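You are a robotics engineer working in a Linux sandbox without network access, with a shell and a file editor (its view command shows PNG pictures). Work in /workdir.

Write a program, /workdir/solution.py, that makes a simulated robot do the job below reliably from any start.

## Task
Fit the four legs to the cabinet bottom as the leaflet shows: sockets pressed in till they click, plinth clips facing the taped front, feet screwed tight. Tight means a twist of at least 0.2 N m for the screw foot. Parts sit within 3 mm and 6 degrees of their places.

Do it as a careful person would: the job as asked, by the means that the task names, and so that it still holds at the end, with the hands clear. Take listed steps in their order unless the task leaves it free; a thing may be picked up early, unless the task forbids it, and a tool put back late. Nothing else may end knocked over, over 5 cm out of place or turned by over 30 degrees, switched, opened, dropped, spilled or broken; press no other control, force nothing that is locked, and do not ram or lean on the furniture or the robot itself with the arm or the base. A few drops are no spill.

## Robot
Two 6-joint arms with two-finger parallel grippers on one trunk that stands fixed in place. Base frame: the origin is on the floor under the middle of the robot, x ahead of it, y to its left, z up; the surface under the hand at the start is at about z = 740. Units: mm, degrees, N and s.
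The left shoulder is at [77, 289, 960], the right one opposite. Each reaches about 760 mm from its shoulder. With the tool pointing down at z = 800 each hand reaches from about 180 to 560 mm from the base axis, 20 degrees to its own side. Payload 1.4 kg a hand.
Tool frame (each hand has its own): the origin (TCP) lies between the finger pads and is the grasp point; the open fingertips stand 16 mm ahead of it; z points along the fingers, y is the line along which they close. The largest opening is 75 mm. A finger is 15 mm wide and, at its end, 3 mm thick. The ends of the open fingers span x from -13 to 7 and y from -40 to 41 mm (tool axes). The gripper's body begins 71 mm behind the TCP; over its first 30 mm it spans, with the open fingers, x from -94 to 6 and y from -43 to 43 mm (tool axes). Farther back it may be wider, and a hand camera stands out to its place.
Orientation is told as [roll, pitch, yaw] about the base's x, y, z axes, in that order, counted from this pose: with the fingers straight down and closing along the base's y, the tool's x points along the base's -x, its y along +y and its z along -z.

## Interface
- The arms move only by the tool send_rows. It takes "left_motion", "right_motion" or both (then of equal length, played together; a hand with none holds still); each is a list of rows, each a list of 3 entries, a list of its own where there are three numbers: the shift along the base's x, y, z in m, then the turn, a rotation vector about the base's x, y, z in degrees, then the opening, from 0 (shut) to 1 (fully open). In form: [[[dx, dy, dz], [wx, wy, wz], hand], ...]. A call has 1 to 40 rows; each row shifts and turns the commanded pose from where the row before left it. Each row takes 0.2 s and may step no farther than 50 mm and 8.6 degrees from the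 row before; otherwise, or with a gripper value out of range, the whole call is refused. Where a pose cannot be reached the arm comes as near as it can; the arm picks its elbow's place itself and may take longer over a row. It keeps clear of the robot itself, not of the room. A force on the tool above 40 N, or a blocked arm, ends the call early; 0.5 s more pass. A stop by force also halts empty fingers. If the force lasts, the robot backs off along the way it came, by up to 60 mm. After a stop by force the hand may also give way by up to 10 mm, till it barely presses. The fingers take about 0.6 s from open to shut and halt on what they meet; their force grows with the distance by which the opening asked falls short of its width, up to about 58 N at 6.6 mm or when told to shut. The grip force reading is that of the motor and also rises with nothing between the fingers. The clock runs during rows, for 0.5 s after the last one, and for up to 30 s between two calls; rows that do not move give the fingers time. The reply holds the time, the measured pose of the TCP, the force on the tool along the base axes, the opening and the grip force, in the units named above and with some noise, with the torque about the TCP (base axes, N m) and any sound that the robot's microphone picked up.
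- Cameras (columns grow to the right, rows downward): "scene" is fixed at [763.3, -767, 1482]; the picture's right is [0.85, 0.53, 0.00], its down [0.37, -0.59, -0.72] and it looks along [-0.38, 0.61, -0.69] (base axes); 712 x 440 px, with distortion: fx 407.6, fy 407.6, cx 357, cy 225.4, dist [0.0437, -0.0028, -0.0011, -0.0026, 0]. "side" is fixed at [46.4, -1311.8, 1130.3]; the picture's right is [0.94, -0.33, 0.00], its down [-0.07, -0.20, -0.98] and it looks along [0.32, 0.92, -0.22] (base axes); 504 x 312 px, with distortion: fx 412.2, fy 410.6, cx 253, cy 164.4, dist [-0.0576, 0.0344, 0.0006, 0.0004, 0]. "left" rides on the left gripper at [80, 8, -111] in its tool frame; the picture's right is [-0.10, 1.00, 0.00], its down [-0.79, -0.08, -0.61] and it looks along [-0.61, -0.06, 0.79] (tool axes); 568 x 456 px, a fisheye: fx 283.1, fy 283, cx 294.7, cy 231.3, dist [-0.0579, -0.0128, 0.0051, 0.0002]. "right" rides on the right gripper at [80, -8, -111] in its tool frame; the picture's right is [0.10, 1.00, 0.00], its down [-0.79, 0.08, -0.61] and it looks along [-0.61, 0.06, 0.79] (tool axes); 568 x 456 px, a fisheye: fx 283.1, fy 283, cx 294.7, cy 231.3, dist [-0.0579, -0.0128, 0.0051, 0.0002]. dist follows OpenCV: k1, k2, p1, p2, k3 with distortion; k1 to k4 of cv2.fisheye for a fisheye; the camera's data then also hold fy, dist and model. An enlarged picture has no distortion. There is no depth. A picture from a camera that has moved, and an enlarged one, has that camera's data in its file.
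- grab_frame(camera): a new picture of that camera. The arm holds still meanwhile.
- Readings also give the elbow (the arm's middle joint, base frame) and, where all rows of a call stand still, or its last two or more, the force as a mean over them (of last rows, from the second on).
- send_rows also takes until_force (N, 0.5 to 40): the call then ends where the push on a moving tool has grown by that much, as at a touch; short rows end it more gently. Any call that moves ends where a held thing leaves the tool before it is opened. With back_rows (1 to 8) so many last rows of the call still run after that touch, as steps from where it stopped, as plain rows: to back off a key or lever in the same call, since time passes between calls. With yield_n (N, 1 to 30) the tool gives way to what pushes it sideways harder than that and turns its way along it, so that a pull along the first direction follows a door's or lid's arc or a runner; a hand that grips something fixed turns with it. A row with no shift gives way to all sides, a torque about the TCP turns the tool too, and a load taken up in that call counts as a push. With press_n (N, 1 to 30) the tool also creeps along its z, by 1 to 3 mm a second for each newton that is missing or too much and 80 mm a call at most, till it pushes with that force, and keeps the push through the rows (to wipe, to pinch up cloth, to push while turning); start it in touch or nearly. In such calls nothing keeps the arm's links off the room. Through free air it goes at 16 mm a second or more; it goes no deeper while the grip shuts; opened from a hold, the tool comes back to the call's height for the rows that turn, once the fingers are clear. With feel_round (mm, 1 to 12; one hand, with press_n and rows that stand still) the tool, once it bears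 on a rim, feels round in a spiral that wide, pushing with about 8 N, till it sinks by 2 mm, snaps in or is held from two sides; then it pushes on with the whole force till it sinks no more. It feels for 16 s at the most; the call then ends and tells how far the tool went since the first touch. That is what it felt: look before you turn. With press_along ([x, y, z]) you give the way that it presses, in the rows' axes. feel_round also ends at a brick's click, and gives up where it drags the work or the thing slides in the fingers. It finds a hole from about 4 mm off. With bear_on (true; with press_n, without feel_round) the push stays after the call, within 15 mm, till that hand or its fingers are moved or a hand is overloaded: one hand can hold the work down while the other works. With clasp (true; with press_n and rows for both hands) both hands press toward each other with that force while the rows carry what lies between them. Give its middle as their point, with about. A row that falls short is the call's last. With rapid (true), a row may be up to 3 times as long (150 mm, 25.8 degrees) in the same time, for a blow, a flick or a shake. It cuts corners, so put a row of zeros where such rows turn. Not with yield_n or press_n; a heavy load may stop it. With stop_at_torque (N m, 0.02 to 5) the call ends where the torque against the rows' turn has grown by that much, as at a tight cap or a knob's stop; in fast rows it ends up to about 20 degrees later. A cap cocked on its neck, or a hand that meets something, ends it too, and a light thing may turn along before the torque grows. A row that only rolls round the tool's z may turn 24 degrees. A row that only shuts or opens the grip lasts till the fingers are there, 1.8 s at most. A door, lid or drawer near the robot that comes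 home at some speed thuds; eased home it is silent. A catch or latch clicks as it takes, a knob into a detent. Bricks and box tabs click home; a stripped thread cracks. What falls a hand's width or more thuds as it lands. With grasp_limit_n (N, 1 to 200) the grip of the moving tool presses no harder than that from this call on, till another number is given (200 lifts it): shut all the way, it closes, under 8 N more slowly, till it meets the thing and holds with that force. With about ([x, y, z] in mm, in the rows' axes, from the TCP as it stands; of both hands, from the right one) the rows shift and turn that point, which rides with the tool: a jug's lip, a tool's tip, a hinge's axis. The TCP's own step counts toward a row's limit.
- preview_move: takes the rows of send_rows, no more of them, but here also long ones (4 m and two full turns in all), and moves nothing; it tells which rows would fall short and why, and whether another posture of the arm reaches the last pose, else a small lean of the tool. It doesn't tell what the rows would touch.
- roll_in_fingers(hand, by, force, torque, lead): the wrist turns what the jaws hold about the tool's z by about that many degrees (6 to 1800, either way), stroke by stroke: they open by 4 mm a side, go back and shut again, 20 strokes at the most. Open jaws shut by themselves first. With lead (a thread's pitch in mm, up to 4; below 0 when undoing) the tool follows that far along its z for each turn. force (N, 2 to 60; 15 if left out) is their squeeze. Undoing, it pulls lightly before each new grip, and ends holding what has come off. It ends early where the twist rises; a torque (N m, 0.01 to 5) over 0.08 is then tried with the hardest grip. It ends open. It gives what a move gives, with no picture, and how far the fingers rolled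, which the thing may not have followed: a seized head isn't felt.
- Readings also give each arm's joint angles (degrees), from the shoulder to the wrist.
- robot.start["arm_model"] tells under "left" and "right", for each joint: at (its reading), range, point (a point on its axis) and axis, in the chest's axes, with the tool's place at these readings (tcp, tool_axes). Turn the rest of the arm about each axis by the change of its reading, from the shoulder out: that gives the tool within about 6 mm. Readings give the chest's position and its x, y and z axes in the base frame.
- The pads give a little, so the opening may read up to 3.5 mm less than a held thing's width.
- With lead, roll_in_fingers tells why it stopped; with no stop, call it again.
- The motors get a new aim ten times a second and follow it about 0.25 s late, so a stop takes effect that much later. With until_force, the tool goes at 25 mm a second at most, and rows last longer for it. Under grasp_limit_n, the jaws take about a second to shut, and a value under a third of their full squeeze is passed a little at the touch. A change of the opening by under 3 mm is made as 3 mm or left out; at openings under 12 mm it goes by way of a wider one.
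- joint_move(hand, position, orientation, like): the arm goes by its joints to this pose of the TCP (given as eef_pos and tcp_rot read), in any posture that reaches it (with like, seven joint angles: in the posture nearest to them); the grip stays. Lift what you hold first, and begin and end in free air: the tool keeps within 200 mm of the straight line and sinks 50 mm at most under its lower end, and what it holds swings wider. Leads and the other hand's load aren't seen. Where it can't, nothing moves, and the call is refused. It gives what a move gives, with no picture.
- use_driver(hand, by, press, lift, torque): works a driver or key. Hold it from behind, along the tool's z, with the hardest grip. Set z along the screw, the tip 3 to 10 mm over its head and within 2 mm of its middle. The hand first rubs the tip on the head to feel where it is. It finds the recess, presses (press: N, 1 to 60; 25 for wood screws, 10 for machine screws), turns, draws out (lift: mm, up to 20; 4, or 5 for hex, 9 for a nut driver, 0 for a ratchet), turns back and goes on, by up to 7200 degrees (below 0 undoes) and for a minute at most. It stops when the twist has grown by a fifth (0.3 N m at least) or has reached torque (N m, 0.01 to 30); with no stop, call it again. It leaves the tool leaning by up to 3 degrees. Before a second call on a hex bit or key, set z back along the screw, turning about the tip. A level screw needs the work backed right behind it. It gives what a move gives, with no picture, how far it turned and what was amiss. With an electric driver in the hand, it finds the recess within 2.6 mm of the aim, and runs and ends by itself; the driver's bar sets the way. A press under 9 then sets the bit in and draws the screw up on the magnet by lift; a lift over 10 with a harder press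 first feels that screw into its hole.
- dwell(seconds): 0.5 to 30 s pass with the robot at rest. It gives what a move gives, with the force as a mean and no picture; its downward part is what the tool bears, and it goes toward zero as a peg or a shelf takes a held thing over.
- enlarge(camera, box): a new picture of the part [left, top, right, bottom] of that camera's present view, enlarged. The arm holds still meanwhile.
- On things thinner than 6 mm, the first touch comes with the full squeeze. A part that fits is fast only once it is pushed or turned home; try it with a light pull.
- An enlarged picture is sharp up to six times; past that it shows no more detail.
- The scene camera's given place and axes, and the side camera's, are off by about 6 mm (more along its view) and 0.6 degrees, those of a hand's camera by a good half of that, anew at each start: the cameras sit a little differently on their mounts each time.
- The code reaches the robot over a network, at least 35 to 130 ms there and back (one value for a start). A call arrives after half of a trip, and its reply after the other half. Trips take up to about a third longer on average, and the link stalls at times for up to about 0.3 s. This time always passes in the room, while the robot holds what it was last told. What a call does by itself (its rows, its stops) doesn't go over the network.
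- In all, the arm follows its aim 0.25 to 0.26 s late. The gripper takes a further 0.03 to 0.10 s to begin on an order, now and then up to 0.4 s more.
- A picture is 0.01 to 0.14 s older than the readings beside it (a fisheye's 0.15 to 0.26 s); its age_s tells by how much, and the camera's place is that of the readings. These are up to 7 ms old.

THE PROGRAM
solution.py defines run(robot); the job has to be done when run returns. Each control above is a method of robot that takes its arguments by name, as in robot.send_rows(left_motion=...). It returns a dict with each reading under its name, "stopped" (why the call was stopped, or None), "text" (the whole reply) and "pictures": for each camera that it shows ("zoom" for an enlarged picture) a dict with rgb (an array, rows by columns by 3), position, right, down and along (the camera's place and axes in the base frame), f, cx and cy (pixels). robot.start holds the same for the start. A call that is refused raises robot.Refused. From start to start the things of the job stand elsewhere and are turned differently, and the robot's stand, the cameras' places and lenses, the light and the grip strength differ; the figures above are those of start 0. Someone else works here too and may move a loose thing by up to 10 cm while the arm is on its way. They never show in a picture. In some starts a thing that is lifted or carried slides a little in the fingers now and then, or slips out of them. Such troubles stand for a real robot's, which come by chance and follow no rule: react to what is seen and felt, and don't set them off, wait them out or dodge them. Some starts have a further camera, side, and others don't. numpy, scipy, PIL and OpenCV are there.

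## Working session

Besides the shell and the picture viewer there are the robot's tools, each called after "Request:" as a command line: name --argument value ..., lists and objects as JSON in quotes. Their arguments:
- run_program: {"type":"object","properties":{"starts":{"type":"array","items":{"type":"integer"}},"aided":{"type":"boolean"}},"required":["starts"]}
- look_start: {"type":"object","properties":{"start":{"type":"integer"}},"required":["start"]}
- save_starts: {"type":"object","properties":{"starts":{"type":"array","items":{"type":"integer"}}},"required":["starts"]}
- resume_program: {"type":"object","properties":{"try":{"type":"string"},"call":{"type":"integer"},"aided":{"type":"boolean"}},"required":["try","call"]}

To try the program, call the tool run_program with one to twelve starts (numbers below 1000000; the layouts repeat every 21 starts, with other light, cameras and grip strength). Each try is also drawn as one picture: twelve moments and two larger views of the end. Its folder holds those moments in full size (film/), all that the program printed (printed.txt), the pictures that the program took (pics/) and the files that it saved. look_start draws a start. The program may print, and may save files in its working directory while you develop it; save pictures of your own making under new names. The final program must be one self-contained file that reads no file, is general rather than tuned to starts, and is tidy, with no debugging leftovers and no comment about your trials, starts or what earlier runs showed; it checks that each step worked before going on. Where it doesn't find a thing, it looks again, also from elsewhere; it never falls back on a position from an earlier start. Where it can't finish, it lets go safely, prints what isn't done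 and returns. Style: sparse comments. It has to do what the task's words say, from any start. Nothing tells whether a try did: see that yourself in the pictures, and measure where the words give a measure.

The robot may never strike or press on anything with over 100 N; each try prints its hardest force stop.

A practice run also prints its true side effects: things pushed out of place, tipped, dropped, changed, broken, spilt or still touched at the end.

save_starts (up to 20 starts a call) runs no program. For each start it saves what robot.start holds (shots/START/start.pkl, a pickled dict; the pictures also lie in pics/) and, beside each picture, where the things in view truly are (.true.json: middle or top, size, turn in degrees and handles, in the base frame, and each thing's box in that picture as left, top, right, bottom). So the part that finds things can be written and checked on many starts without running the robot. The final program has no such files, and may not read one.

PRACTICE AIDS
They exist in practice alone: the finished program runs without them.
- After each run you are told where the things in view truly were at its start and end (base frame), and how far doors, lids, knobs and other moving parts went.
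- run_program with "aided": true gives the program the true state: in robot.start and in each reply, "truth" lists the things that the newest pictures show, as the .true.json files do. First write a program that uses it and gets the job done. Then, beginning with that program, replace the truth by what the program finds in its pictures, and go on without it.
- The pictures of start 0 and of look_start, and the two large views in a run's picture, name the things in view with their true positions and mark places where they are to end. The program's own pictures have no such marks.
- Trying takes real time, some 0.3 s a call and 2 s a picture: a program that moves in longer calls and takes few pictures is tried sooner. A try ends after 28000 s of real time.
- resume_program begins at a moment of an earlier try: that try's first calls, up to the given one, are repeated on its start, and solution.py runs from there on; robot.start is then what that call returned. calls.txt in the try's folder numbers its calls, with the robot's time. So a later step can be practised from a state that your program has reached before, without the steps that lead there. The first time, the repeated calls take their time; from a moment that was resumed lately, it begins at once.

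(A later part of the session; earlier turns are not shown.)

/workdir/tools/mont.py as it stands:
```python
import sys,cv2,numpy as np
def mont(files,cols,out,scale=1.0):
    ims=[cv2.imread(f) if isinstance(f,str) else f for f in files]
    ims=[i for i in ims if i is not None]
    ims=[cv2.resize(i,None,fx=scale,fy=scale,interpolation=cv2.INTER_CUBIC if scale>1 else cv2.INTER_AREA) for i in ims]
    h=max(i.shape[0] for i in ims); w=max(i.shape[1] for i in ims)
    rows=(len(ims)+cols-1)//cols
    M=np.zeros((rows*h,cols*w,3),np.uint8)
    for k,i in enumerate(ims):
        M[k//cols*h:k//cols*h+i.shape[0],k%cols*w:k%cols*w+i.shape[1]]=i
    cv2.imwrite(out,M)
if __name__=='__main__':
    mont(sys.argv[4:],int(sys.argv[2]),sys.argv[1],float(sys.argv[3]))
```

```bash
cd /workdir; cat src/d_arm.py
```

```text
# ---------------------------------------------------------------- the arms

FULL_OPENING = 75.0
FINGERS = {side: finger_shape([side]) for side in (-1, 1)}
PALM = palm_shape()
PANEL = panel_shape()
JOINTS = [0, 1, 3, 4, 5, 6]


class Chain:
    """Kinematics of one arm as its motors tell them."""

    def __init__(self, model, chest):
        self.rest = np.array(model['at'])[JOINTS] * DEG
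        self.limits = np.array(model['range'])[JOINTS] * DEG
        self.points = np.array(model['point'])[JOINTS] + chest
        self.axes = unit(np.array(model['axis'])[JOINTS])
        u, _, vt = np.linalg.svd(np.array(model['tool_axes']).T)
        self.tool = frame(np.array(model['tcp']) + chest, u @ vt)
        P, A = self.points, self.axes
        wrist = P[5] + A[5] * ((P[4] - P[5]) @ A[5])
        self.wrist = apply(inv(self.tool), wrist)
        self.base = P[0]
        self.shoulder = (norm((P[1] - P[0])[:2]), P[1][2])
        self.links = (norm(P[2] - P[1]), norm(P[3] - P[2]), norm(wrist - P[3]))
        self.signs, self.zero = np.ones(6), np.zeros(6)
        at_rest = self.solve(self.tool)[0]
        self.signs = np.sign(np.diag(self.solve(np.array([self.forward(self.rest + 0.01 * e) for e in np.eye(6)]))[0] - at_rest))
        self.zero = self.rest - self.signs * at_rest

    def forward(self, q, joints=False):
        M, points, axes = np.eye(4), [], []
        for p, a, angle in zip(self.points, self.axes, q - self.rest):
            points.append(M[:3, :3] @ p + M[:3, 3])
            axes.append(M[:3, :3] @ a)
            R = rot(a * angle)
            M = M @ frame(p - R @ p, R)
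        return (M @ self.tool, np.array(points), np.array(axes)) if joints else M @ self.tool

    def solve(self, M):
        """Joint angles for a stack of poses, and the reach in mm that each leaves unused."""
        x, z = M[..., :3, 0], M[..., :3, 2]
        wrist = M[..., :3, :3] @ self.wrist + M[..., :3, 3]
        d = wrist - self.base
        swing = np.arctan2(d[..., 1], d[..., 0])
        out = np.stack([np.cos(swing), np.sin(swing), 0 * swing], -1)
        across = np.cross(EZ, out)
        pitch = np.arctan2(dot(z, out), z[..., 2]) % (2 * np.pi)
        upper, fore, drop = self.links
        r = dot(d, out) - self.shoulder[0] - drop * np.sin(pitch)
        h = wrist[..., 2] - self.shoulder[1] - drop * np.cos(pitch)
        span = np.hypot(r, h)
        elbow = np.arccos(np.clip((span ** 2 - upper ** 2 - fore ** 2) / (2 * upper * fore), -1, 1))
        lift = np.arctan2(r, h) - np.arctan2(fore * np.sin(elbow), upper + fore * np.cos(elbow))
        hinge = unit(np.cross(across, z))
        roll = np.arctan2(dot(np.cross(hinge, x), z), dot(hinge, x))
        angles = np.stack([swing, lift, elbow, pitch - lift - elbow, np.arcsin(np.clip(dot(z, across), -1, 1)), roll], -1)
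        return self.zero + self.signs * angles, upper + fore - span


class Arm:
    """One arm with its camera. Poses are true ones, through a calibration against the panel."""

    SPREADS = np.r_[30, 30, 8, np.array([1.0, 1.0, 5.0]) * DEG,            # base
                    0.8, 0.8, 0.8, np.full(3, 0.5 * DEG),                  # camera
                    np.array([0.1, 1.5, 1.5, 4, 3, 5]) * DEG,              # joint zeros
                    np.array([0.08, 0.08, 0.5, 0.5]) * DEG,                # sag per N m
                    np.array([0.04, 0.05, 0.05]) * DEG, 1.5, 1.5, 1.5]     # play, link lengths
    PLAY = np.array([0.14, 0.05, 0.05]) * DEG
    STIFFNESS = np.array([80.0, 80, 80, 10, 10, 10])
    FRICTION = np.array([0.12, 0.42, 0.2, 0.26, 0.26, 0.22]) * DEG
    MOST_LAG = np.array([0.6, 1.5, 1.5, 1.5, 1.0, 1.0]) * DEG
    LOOSE_JOINTS = [0, 4, 5]
    MARGINS = np.array([3, 3, 3, 2.5, 12, 4]) * DEG

    def __init__(self, link, name):
        self.link, self.name = link, name
        self.side = 1 if name == 'left' else -1
        self.chain = Chain(link.reply['arm_model'][name], np.array(link.reply['chest position']))
        self.camera = inv(self.reading()) @ camera_pose(link.reply['pictures'][name])
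        self.errors = np.zeros(len(self.SPREADS))
        self.gain = np.ones(3)
        self.q = self.command = self.chain.solve(self.reading())[0]
        self.lag, self.heading = np.zeros(6), np.zeros(6)
        self.play = np.zeros(3)
        self.sights = []
        self.opening = self.width()
        self.load = None

    def reading(self):
        reply = self.link.reply
        R = Rotation.from_euler('xyz', reply[self.name + '_tcp_rot'], degrees=True).as_matrix()
        return frame(reply[self.name + '_eef_pos'], R @ TOOL_DOWN)

    def width(self):
        return self.link.reply[self.name + '_gripper_width']

    def force(self):
        return np.array(self.link.reply[self.name + '_ft_force'])

    def torque(self):
        return np.array(self.link.reply[self.name + '_ft_torque'])

    def track(self, q):
        self.play = self.play_after(q)
        self.q = q

    def play_after(self, q):
        return np.clip(self.play + (q - self.q)[self.LOOSE_JOINTS] / self.PLAY, -1, 1)

    def true_camera(self, reading, play, errors=None):
        e = self.errors if errors is None else errors
        q = self.chain.solve(reading)[0]
        M, P, A = self.chain.forward(q, True)
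        weights = np.array([14, 10, 8, 9]) / 1000
        centres = np.array([(P[1] + P[2]) / 2, (P[2] + P[3]) / 2, (P[3] + P[4]) / 2, apply(M, (-30, 0, -110))])
        moments = [A[j] @ np.cross(weights[j - 1:] @ (centres[j - 1:] - P[j]), -EZ) for j in range(1, 5)]
        q = q + e[12:18]
        q[1:5] += e[18:22] * (moments - np.array([10, 5, 0, 0]))
        q[self.LOOSE_JOINTS] += (e[22:25] - self.PLAY) * play
        stretch = frame(e[25:28] @ unit(P[2:5] - P[1:4]))
        C = stretch @ self.chain.forward(q) @ inv(M) @ reading @ self.camera @ frame(e[6:9], rot(e[9:12]))
        return self.base_error(e) @ C

    @staticmethod
    def base_error(e):
        middle = np.array([450, 0, PANEL_Z])
        return frame(middle + e[:3], rot(e[3:6])) @ frame(-middle)

    def pose(self):
        return self.true_camera(self.reading(), self.play) @ inv(self.camera)

    def reading_for(self, M, play=None):
        """What the motors have to read for the tool to be truly at M."""
        reading = self.chain.forward(self.joints_for(M)[0])
        for _ in range(3):
            now = self.play_after(self.chain.solve(reading)[0]) if play is None else play
            reading = nudge(reading, offset(self.true_camera(reading, now) @ inv(self.camera), M))
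        return reading

    def joints_for(self, M):
        """Joint readings for a stack of true poses, and how far in mm each is from the arm's limits."""
        e = self.errors
        flange = inv(self.base_error(e)) @ M @ self.camera @ inv(self.camera @ frame(e[6:9], rot(e[9:12])))
        q, spare = self.chain.solve(flange)
        q = q - e[12:18]
        room = np.minimum(q - self.chain.limits[:, 0], self.chain.limits[:, 1] - q) - self.MARGINS
        return q, np.minimum(spare - 6, 2 * room.min(-1) / DEG)

    def pose_at(self, q):
        e = self.errors
        return (self.base_error(e) @ self.chain.forward(q + e[12:18]) @ self.camera @ frame(e[6:9], rot(e[9:12]))
                @ inv(self.camera))

    def calibrate(self, view, information):
        """Takes in where the camera truly was for this view."""
        spread = np.linalg.inv(information) + np.linalg.inv(slack(0.25, 0.25, 0.05, 0.05))
        self.sights.append((view.reading, view.play, view.pose, np.linalg.cholesky(np.linalg.inv(spread)).T))

        def misses(x):
            return np.concatenate([L @ offset(self.true_camera(reading, play, x * self.SPREADS), C)
                                   for reading, play, C, L in self.sights])

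        x = self.errors / self.SPREADS
        for _ in range(2):
            r = misses(x)
            J = np.array([misses(x + 1e-3 * e) - r for e in np.eye(len(x))]).T * 1e3
            weight = np.ones(len(r))
            for _ in range(4):
                step = -np.linalg.solve(J.T @ (weight[:, None] * J) + np.eye(len(x)), J.T @ (weight * r) + x)
                weight = np.repeat(1 / (1 + ((r + J @ step).reshape(-1, 6) ** 2).mean(1) / 9), 6)
            x = x + step
        self.errors = x * self.SPREADS

    def find_fingers(self, views):
        """Corrects the camera's place on the hand from how the open fingers show."""
        hand = Body(finger_shape((-1, 1), FULL_OPENING), inv(self.camera))
        for view in views:
            view.riders = [hand, Body(PALM, hand.pose)]
        fit(views, [hand], {hand: slack(6, 8, 0.05, 0.05)}, reach=8)
        self.camera = inv(hand.pose)
        for view in views:
            view.riders = self.riders()

    def riders(self):
        back = inv(self.camera)
        bodies = [Body(FINGERS[side], back @ frame((0, side * self.width() / 2, 0))) for side in (-1, 1)]
        return bodies + [Body(PALM, back)] + ([self.load] if self.load else [])

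    def look(self, points=None, margin=10):
        """A new view: the whole picture, or the part with these points enlarged."""
        pose = self.true_camera(self.reading(), self.play)
        if points is None:
            picture = self.link.call('grab_frame', camera=self.name)['pictures'][self.name]
        else:
            whole = self.link.whole[self.name]
            uv = whole.pixels(apply(inv(pose), points))
            half = min(max(np.ptp(uv, axis=0).max() / 2 + margin, 48), 150)
            middle = np.clip((uv.min(0) + uv.max(0)) / 2, half, whole.size - half - 1)
            corners = np.rint(np.r_[middle - half, middle + half]).astype(int)
            picture = self.link.call('enlarge', camera=self.name, box=corners.tolist())['pictures']['zoom']
        view = View(picture, pose, self.gain, self.riders())
        view.reading, view.play = self.reading(), self.play
        return view

    def drive(self, path, wait=2, **options):
        """Commands these joint angles, one a row."""
        steps = []
        for q in path:
            step = offset(self.chain.forward(self.command), self.chain.forward(q))
            count = int(max(norm(step[:3]) / 48, norm(step[3:]) / (8.3 * DEG))) + 1
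            steps += [step / count] * count
            self.command = q
        steps += [np.zeros(6)] * wait
        grip = float(np.clip(self.opening / FULL_OPENING, 0, 1))
        for start in range(0, len(steps), 40):
            rows = [[(step[:3] / 1000).tolist(), (step[3:] / DEG).tolist(), grip] for step in steps[start:start + 40]]
            reply = self.link.call('send_rows', **{self.name + '_motion': rows}, **options)
            if reply['stopped']:
                break
        q = self.chain.solve(self.reading())[0]
        if len(path) > 2:
            self.track(q - (path[-1] - path[-3]))
        self.track(q)
        if reply['stopped']:
            self.command, self.lag, self.heading = self.q, np.zeros(6), np.zeros(6)
        return reply

    def follow(self, path, wait=2, free=True, **options):
        """Moves freely through these joint readings, leading each joint by its friction."""
        commands, before = [], self.q
        for q in path:
            heading = np.clip(self.heading + (q - before) / (0.08 * DEG), -1, 1)
            self.lag = self.lag + self.FRICTION * (heading - self.heading)
            self.heading, before = heading, q
            commands.append(q + self.lag)
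        reply = self.drive(commands, wait, **options)
        if free:
            self.lag = np.clip(self.command - self.q, -self.MOST_LAG, self.MOST_LAG)
        return reply

    def sweep(self, path, pace=1.0, **options):
        """Follows a list of joint readings smoothly."""
        path = np.array([self.q] + list(path))
        dense = np.vstack([np.linspace(a, b, 8, endpoint=False) for a, b in zip(path, path[1:])] + [path[-1:]])
        poses = [self.chain.forward(q) for q in dense]
        gaps = [offset(a, b) for a, b in zip(poses, poses[1:])]
        length = np.r_[0, np.cumsum([max(norm(g[:3]) / 32, norm(g[3:]) / (6.5 * DEG), 1e-6) for g in gaps])] / pace
        count = int(length[-1]) + 3
        speed = np.minimum(1, np.minimum(np.arange(count) + 1, count - np.arange(count)) / 2.5)
        marks = np.cumsum(speed) / speed.sum() * length[-1]
        return self.follow(np.array([np.interp(marks, length, column) for column in dense.T]).T, **options)

    def line(self, M, speed):
        start = self.chain.forward(self.q)
        step = offset(start, self.reading_for(M))
        count = int(max(norm(step[:3]) / speed, norm(step[3:]) / (5 * DEG))) + 1
        return self.chain.solve(np.array([nudge(start, step * (i + 1) / count) for i in range(count)]))[0]

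    def glide(self, M, speed=12.0, **options):
        """Moves the tool straight to M, at about speed mm a row."""
        return self.follow(self.line(M, speed), **options)

    def jacobian(self, point):
        """How a point of the tool moves, and the tool turns, with each joint."""
        M, P, A = self.chain.forward(self.q, True)
        return np.c_[np.cross(A, apply(M, point) - P), A].T

    def settle(self, M, point=(0, 0, 0), within=0.5, height=1.5, tries=8):
        """Corrects until this point of the tool is where M has it; returns what is left."""
        for attempt in range(tries + 1):
            now = self.pose()
            miss, twist = apply(M, point) - apply(now, point), offset(now, M)[3:]
            straight = norm(twist) < 0.8 * DEG
            if attempt == tries or (norm(miss[:2]) < within and abs(miss[2]) < height and straight):
                return miss
            J = self.jacobian(point)
            step = np.r_[np.linalg.solve(J[:3, :3], miss), 0, 0, 0] if straight else np.linalg.solve(J, np.r_[miss, twist])
            step[abs(step) * np.linalg.norm(J[:3] + 100 * J[3:], axis=0) < 0.25] = 0
            self.follow([self.q + step])

    def bear(self, force, point, torque=(0, 0, 0), q=None, rows=4, wait=2):
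        """Leads the joints by as much as makes this point of the tool push with a force (N) and a torque (N m)."""
        lead = self.jacobian(point).T @ np.r_[np.asarray(force) / 1000, torque] / self.STIFFNESS
        goal = (self.q if q is None else q) + self.lag + lead
        return self.drive(np.linspace(self.command, goal, rows + 1)[1:], wait)

    def grip(self, width, wait=3, **options):
        self.opening = width
        return self.drive([], wait, **options)


class Link:
    """The robot, with its newest readings."""

    def __init__(self, robot):
        self.robot, self.reply = robot, robot.start
        self.whole = {name: View(robot.start['pictures'][name], np.eye(4)) for name in HANDS}

    def call(self, name, **arguments):
        reply = getattr(self.robot, name)(**arguments)
        if 'left_eef_pos' in reply:
            self.reply = reply
        return reply


# ---------------------------------------------------------------- the panel

def white_gain(rgb):
    white = np.median(rgb.reshape(-1, 3), 0) + 1e-3
    return white[1] / white


def plan_view(view, colour, points, bodies=()):
    """How well the colour fits at each of a grid of points; nan where it can't be seen."""
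    uv, seen = view.project(points)
    values = view.likeness(view.colours(uv), colour)
    seen &= view.colours(uv).max(-1) > 6
    seen[seen] = ~view.hidden(points[seen], bodies, grow=2)
    return np.where(seen, values, np.nan)


def find_panel(view):
    """The panel's rough pose: a white rectangle with yellow tape along one short side."""
    cell = 5.0
    xs, ys = np.arange(100, 900, cell), np.arange(-450, 450, cell)
    grid = np.stack([*np.meshgrid(xs, ys), np.full((len(ys), len(xs)), PANEL_Z)], -1)
    yellow = np.nan_to_num(plan_view(view, 'yellow', grid)).astype(np.float32)
    white = np.nan_to_num(plan_view(view, 'white', grid) + yellow - 0.5).astype(np.float32)
    patch = np.stack(np.meshgrid(*[np.arange(-48, 49) * cell] * 2), -1)
    best = (0, None)
    for yaw, size in itertools.product(np.arange(0, 360, 4) * DEG, (0.92, 1.0, 1.08)):
        x, y = np.moveaxis(patch @ rot(EZ * yaw)[:2, :2] / size, -1, 0)
        out = np.maximum(abs(x) - 132, abs(y) - 150)
        outline = (out < 0) * (0.3 + 0.7 * (out > -25)) - 1.0 * ((out > 3) & (out < 25))
        tape = 3.0 * ((abs(x) < 55) & (abs(y + 132) < 18))
        score = cv2.filter2D(white, -1, np.float32(outline)) + cv2.filter2D(yellow, -1, np.float32(tape))
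        row, column = np.unravel_index(score.argmax(), score.shape)
        if score[row, column] > best[0]:
            best = (score[row, column], level(xs[column], ys[row], PANEL_Z, yaw))
    return best[1]


def sight_panel(view, panel, others=(), rough=False):
    """Corrects the view's pose from the panel's edges; returns the share found and the information."""
    start, best = view.pose, (0, view.pose, None)
    for reach in ((40, 20, 60) if rough else (0, 15, 40)):
        view.pose = start
        if reach:
            fit([view], [panel], {view: slack(12, 12, 4, 4)}, others, reach, 2.5)
        information = fit([view], [panel], {view: slack(15, 15, 5, 5)}, others, 6)
        share = rate([view], panel, others)[0]
        if share > best[0]:
            best = (share, view.pose, information[view])
        if best[0] > 0.8:
            break
    view.pose = best[1]
    return best[0], best[2]


def panel_poses(arm, panel, count):
    """Postures, as unlike each other as may be, from which the camera sees most of the panel."""
    rng = np.random.default_rng(0)
    middle = panel.pose[:3, 3]
    marks = apply(panel.pose, PANEL.points[::6])
    probe, options = arm.link.whole[arm.name], []
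    probe.riders = arm.riders()
    for _ in range(1500):
        p = middle + rng.uniform((-220, -160, 130), (80, 160, 210)) + EY * arm.side * 70
        M = tool_pose(p, rng.uniform(-130, 130) * DEG, rng.uniform(-25, 55) * DEG) @ turn(EX, rng.uniform(-12, 12) * DEG)
        q, room = arm.joints_for(M)
        probe.pose = M @ arm.camera
        if room < 8 or probe.pose[2, 3] < PANEL_Z + 150 or p[0] < 300 or arm.side * p[1] < -40:
            continue
        uv, seen = probe.project(marks)
        if (seen & (uv[:, 1] > 15) & ~probe.hidden(marks, ())).mean() > 0.7:
            options.append(q)
    chosen = [arm.q]
    while options and len(chosen) <= count:
        gaps = np.linalg.norm((np.array(options)[:, None] - chosen) * (0.7, 1, 1, 1, 1, 0.6), axis=2).min(1)
        chosen.append(options.pop(int(gaps.argmax())))
    tour = [chosen.pop(0)]
    while chosen:
        tour.append(chosen.pop(int(np.argmin([abs(q - tour[-1]).max() for q in chosen]))))
    return tour[1:]
```

```bash
cd /workdir; cat src/e_find.py
```

```text
# ---------------------------------------------------------------- finding the parts

class Kind:
    """A sort of part: its shape, how many turns about z look alike (0: all), and the ways it can rest."""

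    def __init__(self, name, shape, count, fold, sure, rests):
        self.name, self.shape, self.count, self.fold, self.sure = name, shape, count, fold, sure
        self.rests = [self.resting(rot(EY * pitch * DEG) @ rot(EZ * spin * DEG)) for pitch, spin in rests]
        self.filling = shape.filling(4)
        self.hull = Shape()
        self.hull.solid(shape.corners)
        self.hull.done()

    def resting(self, R):
        corners = self.shape.corners @ R.T
        return frame((*-(R @ self.shape.centre)[:2], -corners[:, 2].min()), R)

    def yaws(self, rest, step):
        if abs(rest[2, 2]) < 0.99 or self.fold == 1:
            return np.arange(0, 360, step) * DEG
        return np.arange(0, 180, step) * DEG if self.fold == 2 else [0.0]


SOCKET = Kind('socket', socket_shape(), 4, 2, 0.78, [(0, 0), (23.3, 0), (180, 0), (104.5, 0), (112, 90)])
TUBE = Kind('tube', tube_shape(), 4, 6, 0.6, [(0, 0), (90, 0), (180, 0)])
CLIP = Kind('clip', clip_shape(), 2, 1, 0.66, [(0, 0), (90, 90), (90, -90), (90, 0)])
FOOT = Kind('foot', foot_shape(), 4, 0, 0.7, [(0, 0), (73.8, 0), (180, 0)])
KINDS = (SOCKET, TUBE, CLIP, FOOT)


class Part(Body):
    def __init__(self, kind, pose):
        super().__init__(kind.shape, pose)
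        self.kind = kind

    def middle(self):
        return apply(self.pose, self.shape.centre)

    def corners(self):
        return apply(self.pose, self.shape.corners)


def open_pixels(view):
    """Where the picture shows the scene, rather than the hand or the lens's rim."""
    mask = cv2.erode(np.uint8(view.rgb.max(2) > 5), np.ones((3, 3))) | 0
    rows, columns = np.indices(mask.shape)
    mask[np.hypot(columns - view.centre[0], rows - view.centre[1]) < 0.9 * view.focal[0]] = 1
    for body in view.riders:
        for piece in body.shape.pieces:
            points = np.linspace(piece[:, None], piece[None], 5).reshape(-1, 3)
            outline = cv2.convexHull(np.int32(view.pixels(apply(body.pose, points))))
            cv2.fillConvexPoly(mask, outline, 0)
            cv2.polylines(mask, [outline], True, 0, 5)
    return mask


class Carving:
    """How much each cell above a stretch of table shows in the colour of a part, in all views that have it."""

    CELL = 5.0
    COLOURS = ('black', 'grey', 'orange')

    def __init__(self, views, low, high):
        self.origin = np.array([*low, TABLE_Z + 3])
        axes = [np.arange(a, b, self.CELL, dtype=np.float32) for a, b in zip(self.origin, (*high, TABLE_Z + 125))]
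        grid = np.stack(np.meshgrid(*axes, indexing='ij'), -1)
        sums = np.zeros((*grid.shape[:3], 5), np.float32)
        for view in views:
            uv, seen = view.project(grid.reshape(len(grid), -1, 3))
            layers = np.stack([view.likeness(view.rgb, colour) for colour in self.COLOURS], -1)
            layers = np.dstack([layers, layers.max(2)]).astype(np.float32)
            weight = seen * view.colours(uv, np.float32(open_pixels(view)))
            sums += np.dstack([view.colours(uv, layers) * weight[..., None], weight]).reshape(sums.shape)
        solid = ramp(sums[..., 3] / (sums[..., 4] + 0.15), 0.55, 0.88) * ramp(sums[..., 4], 1.2, 2)
        self.cells = {colour: solid * ramp(sums[..., i] / (sums[..., 3] + 1e-3), 0.3, 0.65)
                      for i, colour in enumerate(self.COLOURS)}

    def guesses(self, kind):
        """Places where a part of this kind may lie, as (score, poses to try there)."""
        cells = self.cells[kind.shape.colour]
        padded = np.pad(cells, ((14, 14), (14, 14), (0, 8)))
        spots = np.argwhere(cv2.blur(cells[:, :, :9].sum(2), (5, 5))[::2, ::2] > 1) * 2
        around = np.stack(np.meshgrid(*[np.arange(-12, 13) * 6.0] * 2, np.arange(3, 110, 6.0)), -1).reshape(-1, 3)
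        heights = (TABLE_Z, BOARD_Z, PANEL_Z)

        def mean(points, M):
            steps = np.rint((apply(M, points) - self.origin * EZ) / self.CELL + (14, 14, 0)).astype(int).clip(0)
            index = np.ravel_multi_index(steps.T, padded.shape) + (spots @ np.array(padded.strides[:2]) // 4)[:, None]
            return padded.ravel()[index].mean(1)

        tables = []
        for rest in kind.rests:
            gap = kind.hull.distance(apply(inv(rest), around))
            inner, outer = apply(rest, kind.filling), around[(gap > 5) & (gap < 12)]
            inner, outer = inner[::len(inner) // 150 + 1], outer[::len(outer) // 150 + 1]
            tables.append(np.array([[mean(inner, M) - 0.6 * mean(outer, M) for M in (level(0, 0, z, yaw) for z in heights)]
                                    for yaw in kind.yaws(rest, 20)]))
        places, left = [], np.max([table.max((0, 1)) for table in tables], 0)
        while len(left) and left.max() > 0.3 and len(places) < kind.count + 6:
            near, options = np.linalg.norm(spots - spots[left.argmax()], axis=1) * self.CELL, []
            for rest, table in zip(kind.rests, tables):
                table, yaws = table * (near < 16), np.array(kind.yaws(rest, 20))
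                for rank in range(4):
                    i, j, k = np.unravel_index(table.argmax(), table.shape)
                    if table[i, j, k] > left.max() - 0.15:
                        pose = level(*(self.origin[:2] + spots[k] * self.CELL), heights[j], yaws[i]) @ rest
                        options.append((table[i, j, k] + 0.1 * (rest is kind.rests[0]) - 0.03 * rank, pose))
                    table[abs(wrap(yaws - yaws[i])) < 50 * DEG] = 0
            places.append((left.max(), [pose for _, pose in sorted(options, key=lambda option: -option[0])]))
            left[near < 35] = 0
        return places


def look_alikes(kind, pose):
    """Poses that a rough sighting can't tell from this one."""
    if kind is TUBE:
        ends = [np.eye(4), frame((0, 0, 96), rot(EX * np.pi))]
        return [pose @ end @ turn(EZ, spin * DEG) for end in ends for spin in (0, 20, 40)]
    if kind is SOCKET and abs(pose[2, 2]) > 0.5:
        return [pose @ turn(EZ, spin * DEG) for spin in (0, 60, 120)]
    return [pose]


def nearest_views(views, point, count=3):
    marks = point + np.r_[circle(30, 0, 4), [(0, 0, 0), (0, 0, 25)]]

    def worth(view):
        seen, away = view.project(marks)[1] & ~view.hidden(marks, ()), view.pose[:3, 3] - point
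        return seen.mean() ** 2 * (0.5 + unit(away)[2]) / norm(away)

    return sorted(views, key=worth)[-count:]


def best_fit(views, kind, poses, others, reach, enough=1.0):
    """Fits a part from each of these poses in turn, till one shows well enough; returns the best as (share, part)."""
    kept, results = [view.pose for view in views], []
    for pose in poses:
        part = Part(kind, pose)
        if reach > 4:
            fit(views, [part], {part: slack(reach, 6, 5, 25)}, others, reach, 2)
        loose = {view: slack(1, 1, 0.15, 0.15) for view in views if len(views) > 1}
        fit(views, [part], {part: slack_along(part.pose[:3, :3], (4, 4, 4), (5, 5, 12)), **loose}, others, 3, 0.6)
        results.append((*rate(views, part, others), part))
        for view, old in zip(views, kept):
            view.pose = old
        if results[-1][0] > enough:
            break
    share, _, part = max(results, key=lambda result: result[1])
    return share, part


def overlap(a, b):
    return (b.kind.hull.distance(apply(inv(b.pose) @ a.pose, a.kind.filling)) < 0).mean() > 0.15


def find_parts(views, low, high, wanted, known, others):
    """Parts on a stretch of table beside the known ones; wanted tells how many of each kind at most."""
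    carving, found = Carving(views, low, high), []
    places = sorted([(score, kind, poses) for kind in wanted if wanted[kind] > 0 for score, poses in carving.guesses(kind)],
                    key=lambda place: -place[0])

    def lacking(kind):
        return sum(part.kind is kind for part in found) < wanted[kind]

    def take(part, near):
        share, part = best_fit(near, part.kind, look_alikes(part.kind, part.pose), others + known + found, 3)
        if (lacking(part.kind) and share > 0.5 and TABLE_Z - 8 < part.corners()[:, 2].min() < PANEL_Z + 14
                and not any(overlap(part, other) for other in known + found)):
            part.share = share
            found.append(part)

    for tries in (slice(0, 2), slice(0, 12)):
        doubtful = []
        for score, kind, poses in places:
            middle = Part(kind, poses[0]).middle()
            if lacking(kind) and not any(norm(middle - part.middle()) < 32 for part in known + found):
                near = nearest_views(views, middle)
                share, part = best_fit(near, kind, poses[tries if score > 0.5 else slice(1)], others + known + found, 10, kind.sure)
                if share > kind.sure:
                    take(part, near)
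                elif share > 0.4:
                    doubtful.append((share, part, near))
    for _, part, near in sorted(doubtful, key=lambda sighting: -sighting[0]):
        take(part, near)
    return found


def find_leaflet(views, panel):
    """The middle of the leaflet's lower edge, with x pointing away from its face; it stands beyond the panel."""
    cell, facing = 4.0, level(*panel.pose[:2, 3], TABLE_Z, wrap(yaw_of(panel.pose), np.pi / 2))
    xs, ys = np.arange(100, 440, cell), np.arange(-480, 480, cell)
    grid = apply(facing, np.stack([*np.meshgrid(xs, ys), np.zeros((len(ys), len(xs)))], -1))
    maps = np.array([plan_view(view, 'white', grid) for view in views])
    white = np.float32(np.nansum(maps, 0) / (np.isfinite(maps).sum(0) + 0.5))
    patch = np.stack(np.meshgrid(*[np.arange(-62, 63) * cell] * 2), -1)
    best = (-np.inf, None)
    for yaw in np.arange(-36, 37, 1.5) * DEG:
        x, y = np.moveaxis(patch @ rot(EZ * yaw)[:2, :2], -1, 0)
        strip = (abs(x) < 16) * np.where((x > 0) & (abs(y) < 210), 1, -1.0 * (abs(y) < 240))
        score = cv2.filter2D(white, -1, np.float32(strip), borderType=cv2.BORDER_CONSTANT) * (xs > 165)
        row, column = np.unravel_index(score.argmax(), score.shape)
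        if score[row, column] > best[0]:
            best = (score[row, column], facing @ level(xs[column], ys[row], 0, yaw))
    return best[1]
```

```bash
cd /workdir; cat src/f_plan.py; cat tools/p3.py; cat tools/dev.py
```

```text
# ---------------------------------------------------------------- grasps and plans

FINGER_POINTS = np.array([(x, y, z + 1.1) for z, edge, *faces in FINGER_SECTIONS[1:] for y in faces
                          for x in np.linspace(edge, 6, int((6 - edge) / 24) + 2)])
BODY_POINTS = np.array([*itertools.product(np.linspace(-98, 9, 5), np.linspace(-47, 47, 5), (-60,)),
                        *itertools.product((-98, -45, 9), (-47, 0, 47), (-90,)),
                        *itertools.product((15, 40, 62), (-16, 16), (-108,)),
                        *((x, y, z) for x, z in ((70, -120), (90, -102), (106, -124), (85, -139)) for y in (-23, 0, 23)),
                        *(circle(34, -170, 6) - 44 * EX)])
HOVER = 45.0
NEVER = 1e6
STEP_COST = 10.0


def hand_points(opening):
    """Points on the outside of the hand, in tool axes."""
    finger = FINGER_POINTS + EY * opening / 2
    return np.vstack([finger, finger * (1, -1, 1), BODY_POINTS])


class Grasp:
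    """The tool's pose in a part's frame; only a final grasp leaves the part free to be fitted."""

    def __init__(self, pose, width, opening, final=True, cost=0.0):
        self.pose, self.width, self.opening, self.final, self.cost = pose, width, opening, final, cost
        self.points = apply(pose, hand_points(opening))

    def moved(self, pose):
        return Grasp(pose, self.width, self.opening, self.final, self.cost)


def hold(point, heading, tilt, pad=(-3, 0, 0)):
    """The tool's pose that lays this spot of the pads beside a point of the part."""
    return tool_pose(point, heading * DEG, tilt * DEG) @ frame(-np.array(pad, float))


def tip_depth(tilt):
    """How far the fingertips reach under the point they hold."""
    points = apply(hold((0, 0, 0), 0, tilt), FINGER_POINTS)
    return -points[abs(points[:, 0]) < 40, 2].min()


def all_grasps(kind):
    """For round parts only one line of closing is listed, as they may be taken at any spin."""
    upright, steep = np.arange(-50, 61, 5), np.r_[-135:-55:10, 65:136:10]
    grasps = []

    def add(width, opening, headings, tilts, point, final=True, cost=0.0, **options):
        for heading, tilt in itertools.product(headings, tilts):
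            where = point(tilt) if callable(point) else point
            grasps.append(Grasp(hold(where, heading, tilt, **options), width, opening, final, cost))

    if kind is SOCKET:
        add(38.1, 56, range(30, 360, 60), upright, lambda tilt: (0, 0, 7 + tip_depth(tilt)))
        add(52, 68, (90, 270), range(-180, 180, 10), (0, 0, 3), False, 2)
        add(66, 75, (0, 180), range(-180, 180, 10), (0, 0, 3), False, 4)
    elif kind is TUBE:
        add(32, 56, (0, 180), upright, (0, 0, 62))
        add(32, 56, (0, 180), np.r_[-55:-30:5, 35:66:5], (0, 0, 60), cost=0.3, pad=(-1, 0, 5))
        add(32, 56, (0, 180), steep, (0, 0, 42), False, 0.5)
    elif kind is CLIP:
        add(41.4, 60, (70, 90, 110, 250, 270, 290), upright, lambda tilt: (0, 0, 4 + tip_depth(tilt)))
        add(49.8, 68, (0, 180), upright, lambda tilt: (0, -7, 4 + tip_depth(tilt)), cost=1.5)
        add(41.4, 60, (90, 270), steep, (0, 0, 10), False, 1)
        add(49.8, 68, (0, 180), steep, (0, -7, 10), False, 2)
    else:
        add(57.2, 75, (0, 180), upright, (0, 0, 41))
        add(57.2, 75, (0, 180), steep, (0, 0, 39), False, 0.5)
        add(37.4, 60, (0, 180), np.r_[-180:-119:10, 120:171:10], (0, 0, 8), False, 1)

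    def clear(grasp):
        inside = apply(inv(grasp.pose), kind.filling)
        fingers = min(FINGERS[side].distance(inside - EY * side * grasp.width / 2).min() for side in (-1, 1))
        return fingers > -0.5 and PALM.distance(inside).min() > 4

    return [grasp for grasp in grasps if clear(grasp)]


GRASPS = {kind: all_grasps(kind) for kind in KINDS}
SEAT_Z = {SOCKET: 0.0, TUBE: 4.0, CLIP: 27.5, FOOT: 82.0}
ENTRY = {SOCKET: 10.0, TUBE: 23.5, CLIP: 72.5, FOOT: 18.0}      # heights over the seat at the first touch
FIRST_TWIST = 40 * DEG


def is_round(kind):
    return kind in (TUBE, FOOT)


def seats(kind, leg, panel):
    """The poses in which a part is fitted at a leg."""
    count = kind.fold or 24
    return np.array([panel.pose @ level(*leg, SEAT_Z[kind], 2 * np.pi * i / count) for i in range(count)])


class Relief:
    """A height map of what stands on the table, grown sideways by a margin."""

    CELL = 3.0
    ORIGIN = np.array([-60.0, -810.0])
    GRID = np.stack(np.meshgrid(np.arange(-60, 960, CELL), np.arange(-810, 810, CELL), indexing='ij'), -1)

    def __init__(self, panel, parts, margin=5, ground=None, floor=PANEL_Z + 1):
        x, y = np.moveaxis(self.GRID, -1, 0)
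        heights = np.full(x.shape, floor, np.float32)
        if ground is not None:
            heights[np.hypot(x - ground[0], y - ground[1]) < 80] = min(ground[2], floor)
        local = (self.GRID - panel.pose[:2, 3]) @ panel.pose[:2, :2]
        heights[(abs(local) < (132, 150)).all(-1)] = PANEL_Z
        # The leaflet stands beyond the panel's far edge; the robot's beam and arms lie this side of the table.
        yaw = wrap(yaw_of(panel.pose), np.pi / 2)
        ahead, aside = np.moveaxis((self.GRID - panel.pose[:2, 3]) @ rot(EZ * yaw)[:2, :2], -1, 0)
        heights = np.where(abs(aside) < 225, np.maximum(heights, np.minimum(TABLE_Z + 3 * (ahead - 195), 1020)), heights)
        heights[x < 175] = 880
        heights[np.hypot(x - 60, abs(y) - 300) < 70] = 1300
        for part in parts:
            points = apply(part.pose, np.r_[part.kind.filling, part.shape.points])
            np.maximum.at(heights, self.cells(points), points[:, 2])
        size = 2 * round(margin / self.CELL) + 1
        self.heights = cv2.dilate(np.float32(heights), cv2.getStructuringElement(cv2.MORPH_ELLIPSE, (size, size)))

    def cells(self, points):
        index = np.rint((points[..., :2] - self.ORIGIN) / self.CELL).astype(int)
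        return index[..., 0].clip(0, self.GRID.shape[0] - 1), index[..., 1].clip(0, self.GRID.shape[1] - 1)

    def clearance(self, points):
        """How high the lowest of each set of points is over what lies under it."""
        return (points[..., 2] - self.heights[self.cells(points)]).min(-1)


def grasp_costs(arm, poses, grasps, relief, rise=HOVER):
    """The cost of each grasp at each pose of a part, with the hand coming straight down; NEVER where it can't be."""
    tools = poses[:, None] @ np.array([grasp.pose for grasp in grasps])
    costs = np.full(tools.shape[:2], NEVER)
    rows, columns = np.nonzero((tools[..., 2, 2] < -0.45) & (abs(tools[..., 2, 1]) < 0.5))
    tools = tools[rows, columns]
    room = np.minimum(arm.joints_for(tools)[1], arm.joints_for(frame(EZ * rise) @ tools)[1])
    rows, columns, tools, room = (each[room > 0] for each in (rows, columns, tools, room))
    points = np.array([grasp.points for grasp in grasps], np.float32)
    for at in range(0, len(rows), 4000):
        some = slice(at, at + 4000)
        M = np.float32(poses[rows[some]])
        gap = relief.clearance(points[columns[some]] @ M[:, :3, :3].transpose(0, 2, 1) + M[:, None, :3, 3])
        lean, roll = np.arccos(-tools[some, 2, 2].clip(-1, 1)), abs(tools[some, 2, 1])
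        cost = 40 / (room[some] + 8) + 4 / (gap.clip(0, 12) + 0.5) + 1.5 * lean ** 2 + 3 * roll
        costs[rows[some], columns[some]] = np.where(gap > 1.5, cost, NEVER)
    return costs


def spun(kind, pose, grasps):
    """Every way to take a part at this pose, each with the number of the listed grasp that it is a turned copy of."""
    if not is_round(kind):
        return list(enumerate(grasps))
    first = np.arctan2(pose[2, 1], pose[2, 0]) if abs(pose[2, 2]) < 0.95 else 0.0
    return [(i, grasp.moved(turn(EZ, first + spin) @ grasp.pose))
            for spin in np.arange(0, 180, 15) * DEG for i, grasp in enumerate(grasps)]


class Planner:
    """Finds the cheapest way to bring a part of one kind to a leg, by way of set-downs on the panel if need be."""

    def __init__(self, arms, panel, kind, parts):
        self.arms, self.panel, self.kind, self.parts = arms, panel, kind, parts
        self.grasps = GRASPS[kind]
        self.stations = self.table = None

    def at_seat(self, arm, leg, grasps):
        """The cost of fitting with each grasp, and the seat that it takes."""
        kind, poses = self.kind, seats(self.kind, leg, self.panel)
        relief = Relief(self.panel, [part for part in self.parts if norm(part.pose[:2, 3] - poses[0][:2, 3]) > 10])
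        costs = grasp_costs(arm, poses, grasps, relief, ENTRY[kind] + 22)
        if kind is FOOT:
            costs = np.maximum(costs, grasp_costs(arm, poses @ turn(EZ, -FIRST_TWIST), grasps, relief, ENTRY[kind]))
        if kind is SOCKET:
            costs += 6 * (1 + (poses[:, None] @ np.array([grasp.pose for grasp in grasps]))[..., 2, 2])
        return costs.min(0) + [0 if grasp.final else NEVER for grasp in grasps], poses[costs.argmin(0)]

    def lay_out(self):
        """Lists the free places on the panel with every way to rest there, and what each grasp costs at each."""
        self.relief, stations, groups, extra = Relief(self.panel, self.parts), [], [], []
        around = Relief(self.panel, self.parts, 14)
        for place in itertools.product((-90, -45, 0, 45, 90), (-105, -52, 0, 52, 105)):
            holes = np.linalg.norm(np.array(LEGS) - place, axis=1).min()
            for rest in self.kind.rests[self.kind is SOCKET:2 if self.kind is TUBE else None]:
                group = len(stations)
                for yaw in np.arange(0, 360, 15) * DEG:
                    pose = self.panel.pose @ level(*place, 0, yaw) @ rest
                    points = apply(pose, self.kind.filling[::5])
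                    if holes > 40 and around.heights[around.cells(points)].max() < PANEL_Z + 2:
                        groups.append(group if is_round(self.kind) and abs(rest[2, 2]) > 0.99 else len(stations))
                        extra.append(3 * (abs(rest[2, 2]) < 0.7))
                        stations.append(pose)
        self.stations, self.groups = np.array(stations).reshape(-1, 4, 4), np.array(groups, int)
        self.extra = STEP_COST + np.array(extra)
        own = np.array([grasp.cost for grasp in self.grasps])
        self.table = {arm: grasp_costs(arm, self.stations, self.grasps, self.relief) + own for arm in self.arms}

    def onward(self, leg):
        """What the rest of the way costs from each station, and from each grasp by way of a station."""
        if self.table is None:
            self.lay_out()
        copies = spun(self.kind, np.eye(4), self.grasps)
        held = {arm: np.full(len(self.grasps), NEVER) for arm in self.arms}
        for arm in self.arms:
            np.minimum.at(held[arm], [i for i, _ in copies], self.at_seat(arm, leg, [grasp for _, grasp in copies])[0])
        for _ in range(4):
            costs = np.min([(self.table[arm] + held[arm]).min(1) for arm in self.arms], 0)
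            best = np.full(len(costs), NEVER)
            np.minimum.at(best, self.groups, costs)
            rest = best[self.groups] + self.extra
            by_station = {arm: (self.table[arm] + rest[:, None]).min(0, initial=NEVER) for arm in self.arms}
            held = {arm: np.minimum(held[arm], by_station[arm]) for arm in self.arms}
        return rest, by_station

    def ways(self, part, leg, arms=None):
        """(cost, arm, grasp) for each way to pick the part up for this leg, cheapest first."""
        copies = spun(self.kind, part.pose, self.grasps)
        others = [other for other in self.parts if other is not part]
        relief = Relief(self.panel, others, ground=(*part.middle()[:2], part.corners()[:, 2].min()))
        options = []
        for arm in arms or self.arms:
            costs = grasp_costs(arm, part.pose[None], [grasp for _, grasp in copies], relief)[0]
            usable = [(cost + grasp.cost, i, grasp) for cost, (i, grasp) in zip(costs, copies) if cost < NEVER]
            if usable:
                direct = self.at_seat(arm, leg, [grasp for *_, grasp in usable])[0]
                options += [(arm, *each, fitting) for each, fitting in zip(usable, direct)]
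        if options and min(cost + fitting for _, cost, _, _, fitting in options) > 1.2 * STEP_COST:
            by_station = self.onward(leg)[1]
            options = [(arm, cost, i, grasp, min(fitting, by_station[arm][i])) for arm, cost, i, grasp, fitting in options]
        ways = [(cost + rest, arm, grasp) for arm, cost, _, grasp, rest in options if cost + rest < NEVER]
        return sorted(ways, key=lambda way: way[0])

    def destination(self, arm, grasp, leg):
        """Where to put a held part: (its pose there, whether that is the seat), or None."""
        (direct,), (seat,) = self.at_seat(arm, leg, [grasp])
        if direct < STEP_COST:
            return seat, True
        rest = self.onward(leg)[0]
        spin = np.arctan2(-grasp.pose[0, 1], grasp.pose[1, 1]) if is_round(self.kind) else 0.0
        poses = np.concatenate([self.stations @ turn(EZ, -spin + half) for half in (0, np.pi)[:1 + is_round(self.kind)]])
        costs = grasp_costs(arm, poses, [grasp], self.relief)[:, 0] + np.tile(rest, 1 + is_round(self.kind))
        if min(direct, costs.min(initial=NEVER)) >= NEVER:
            return None
        return (seat, True) if direct <= costs.min(initial=NEVER) else (poses[costs.argmin()], False)


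t0=__import__('time').time()
exec(open('/workdir/tools/dev.py').read())
from scipy.optimize import linear_sum_assignment
print({k.name:len(g) for k,g in GRASPS.items()},'%.1fs'%(time.time()-t0))
def desc(arm,M):
    z=M[:3,2]; q,room=arm.joints_for(M); return '%s t%.0f r%.0f'%(arm.name[0],np.sign(-M[2,0] or 1)*np.arccos(-z[2])/DEG,room)
for s in map(int,sys.argv[1:]):
    D,link,arms=offline(f'runs/006_start{s}'); arms=list(arms.values()); panel=Body(PANEL,D['panel']); t0=time.time()
    loose=[Part([k for k in KINDS if k.name==n][0],M) for n,M in pickle.load(open(f'runs/006_start{s}/parts.pkl','rb'))]; fitted=[]; out=[]; steps=0
    for kind in KINDS:
        legs=sorted(LEGS[:2] if kind is CLIP else LEGS,key=lambda l:-apply(panel.pose,(*l,0))[0]); line=[]
        while legs:
            P=Planner(arms,panel,kind,loose+fitted); cand=[p for p in loose if p.kind is kind]
            W=[[P.ways(p,l) for p in cand] for l in legs]; C=np.array([[w[0][0] if w else 200 for w in row] for row in W])
            j=linear_sum_assignment(C)[1][0]; part=cand[j]; leg=legs.pop(0); ways=W[0][j]; txt='(%d,%d,%d°)'%(*part.middle()[:2],lean_of(part.pose)/DEG)
            loose.remove(part)
            for n in range(5):
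                if not ways: txt+=' NONE'; break
                c,arm,g=ways[0]; P=Planner(arms,panel,kind,loose+fitted); d=P.destination(arm,g,leg); steps+=1
                if d is None: txt+=' NODEST'; break
                txt+=' [%s > %s%s%s]'%(desc(arm,part.pose@g.pose),desc(arm,d[0]@g.pose)[2:],'' if d[1] else ' %d°'%(lean_of(d[0])/DEG),' w%d'%g.width if g.cost>1 else ''); part.pose=d[0]
                if d[1]: break
                ways=P.ways(part,leg)
            part.pose=seats(kind,leg,panel)[0]; fitted.append(part); line.append(txt)
        out.append('  '+kind.name+' '+'; '.join(line))
    print(s,'panel',panel.pose[:2,3].round(),'%.0f'%(yaw_of(panel.pose)/DEG),'steps',steps,'%.0fs'%(time.time()-t0)); print('\n'.join(out))
import sys,glob,json,pickle,time
sys.path.insert(0,'/workdir/tools')
from mont import mont
for _f in sorted(glob.glob('/workdir/src/[a-z]_*.py')): exec(compile(open(_f).read(),_f,'exec'))
np.set_printoptions(precision=2,suppress=True,linewidth=200)
def loadpic(f):
    p=json.load(open(f[:-4]+'.json')); p['rgb']=cv2.imread(f)[:,:,::-1].copy(); return p
def overlay(view,bodies,others=(),scale=1,gamma=0.7,crop=None):
    im=(255*(view.raw[:,:,::-1]/255.)**gamma).astype(np.uint8)
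    im=cv2.resize(im,None,fx=scale,fy=scale,interpolation=cv2.INTER_CUBIC); alluv=[]
    for b in bodies:
        e=Edges(view,b,[o for o in list(bodies)+list(others) if o not in view.riders],1)
        if e.count:
            alluv.append(e.uv)
            for u,o in zip(e.uv,e.outer):
                x,y=np.rint((u+.5)*scale-.5).astype(int); im[max(y,0):y+2,max(x,0):x+2]=(0,255,0) if o else (255,0,255)
    if crop and alluv:
        u=np.vstack(alluv)*scale; c=(u.min(0)+u.max(0))/2; r=max((u.max(0)-u.min(0)).max()*.6,30)
        im=cv2.warpAffine(im,np.array([[crop/2/r,0,crop/2-c[0]*crop/2/r],[0,crop/2/r,crop/2-c[1]*crop/2/r]]),(crop,crop),flags=cv2.INTER_LINEAR)
    return im
def truth(s):
    th={}
    for f in glob.glob(f'/workdir/shots/{s%21}/pics/*.true.json'):
        for t in json.load(open(f))['things']: th[(t['name'],tuple(t['centre']))]=t
    return list(th.values())
class Fake:
    def __init__(self,start): self.start=start
def offline(run):
    D=pickle.load(open(run+'/log.pkl','rb')); D.update(pickle.load(open(run+'/cal.pkl','rb'))); link=Link(Fake(D['start'])); arms={h:Arm(link,h) for h in HANDS}
    for h,a in arms.items():
        for k,v in D['arms'][h].items(): setattr(a,k,v)
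    return D,link,arms
def thick(t,arm,w=75):
    p=dict(rgb=t['raw'],f=t['focal'][0],fy=t['focal'][1],cx=t['centre'][0],cy=t['centre'][1],model=t['model'],dist=t['dist'])
    back=inv(arm.camera)
    v=View(p,t['pose'],arm.gain,[Body(FINGERS[s],back@frame((0,s*w/2,0))) for s in(-1,1)]+[Body(PALM,back)]); v.reading,v.play=t['reading'],t['play']; return v
def truepanel(s):
    t=[t for t in truth(s) if 'panel' in t['name']][0]; return level(*t['centre'][:2],758,t['turn']*DEG if 'turn' in t else t['yaw']*DEG)
```

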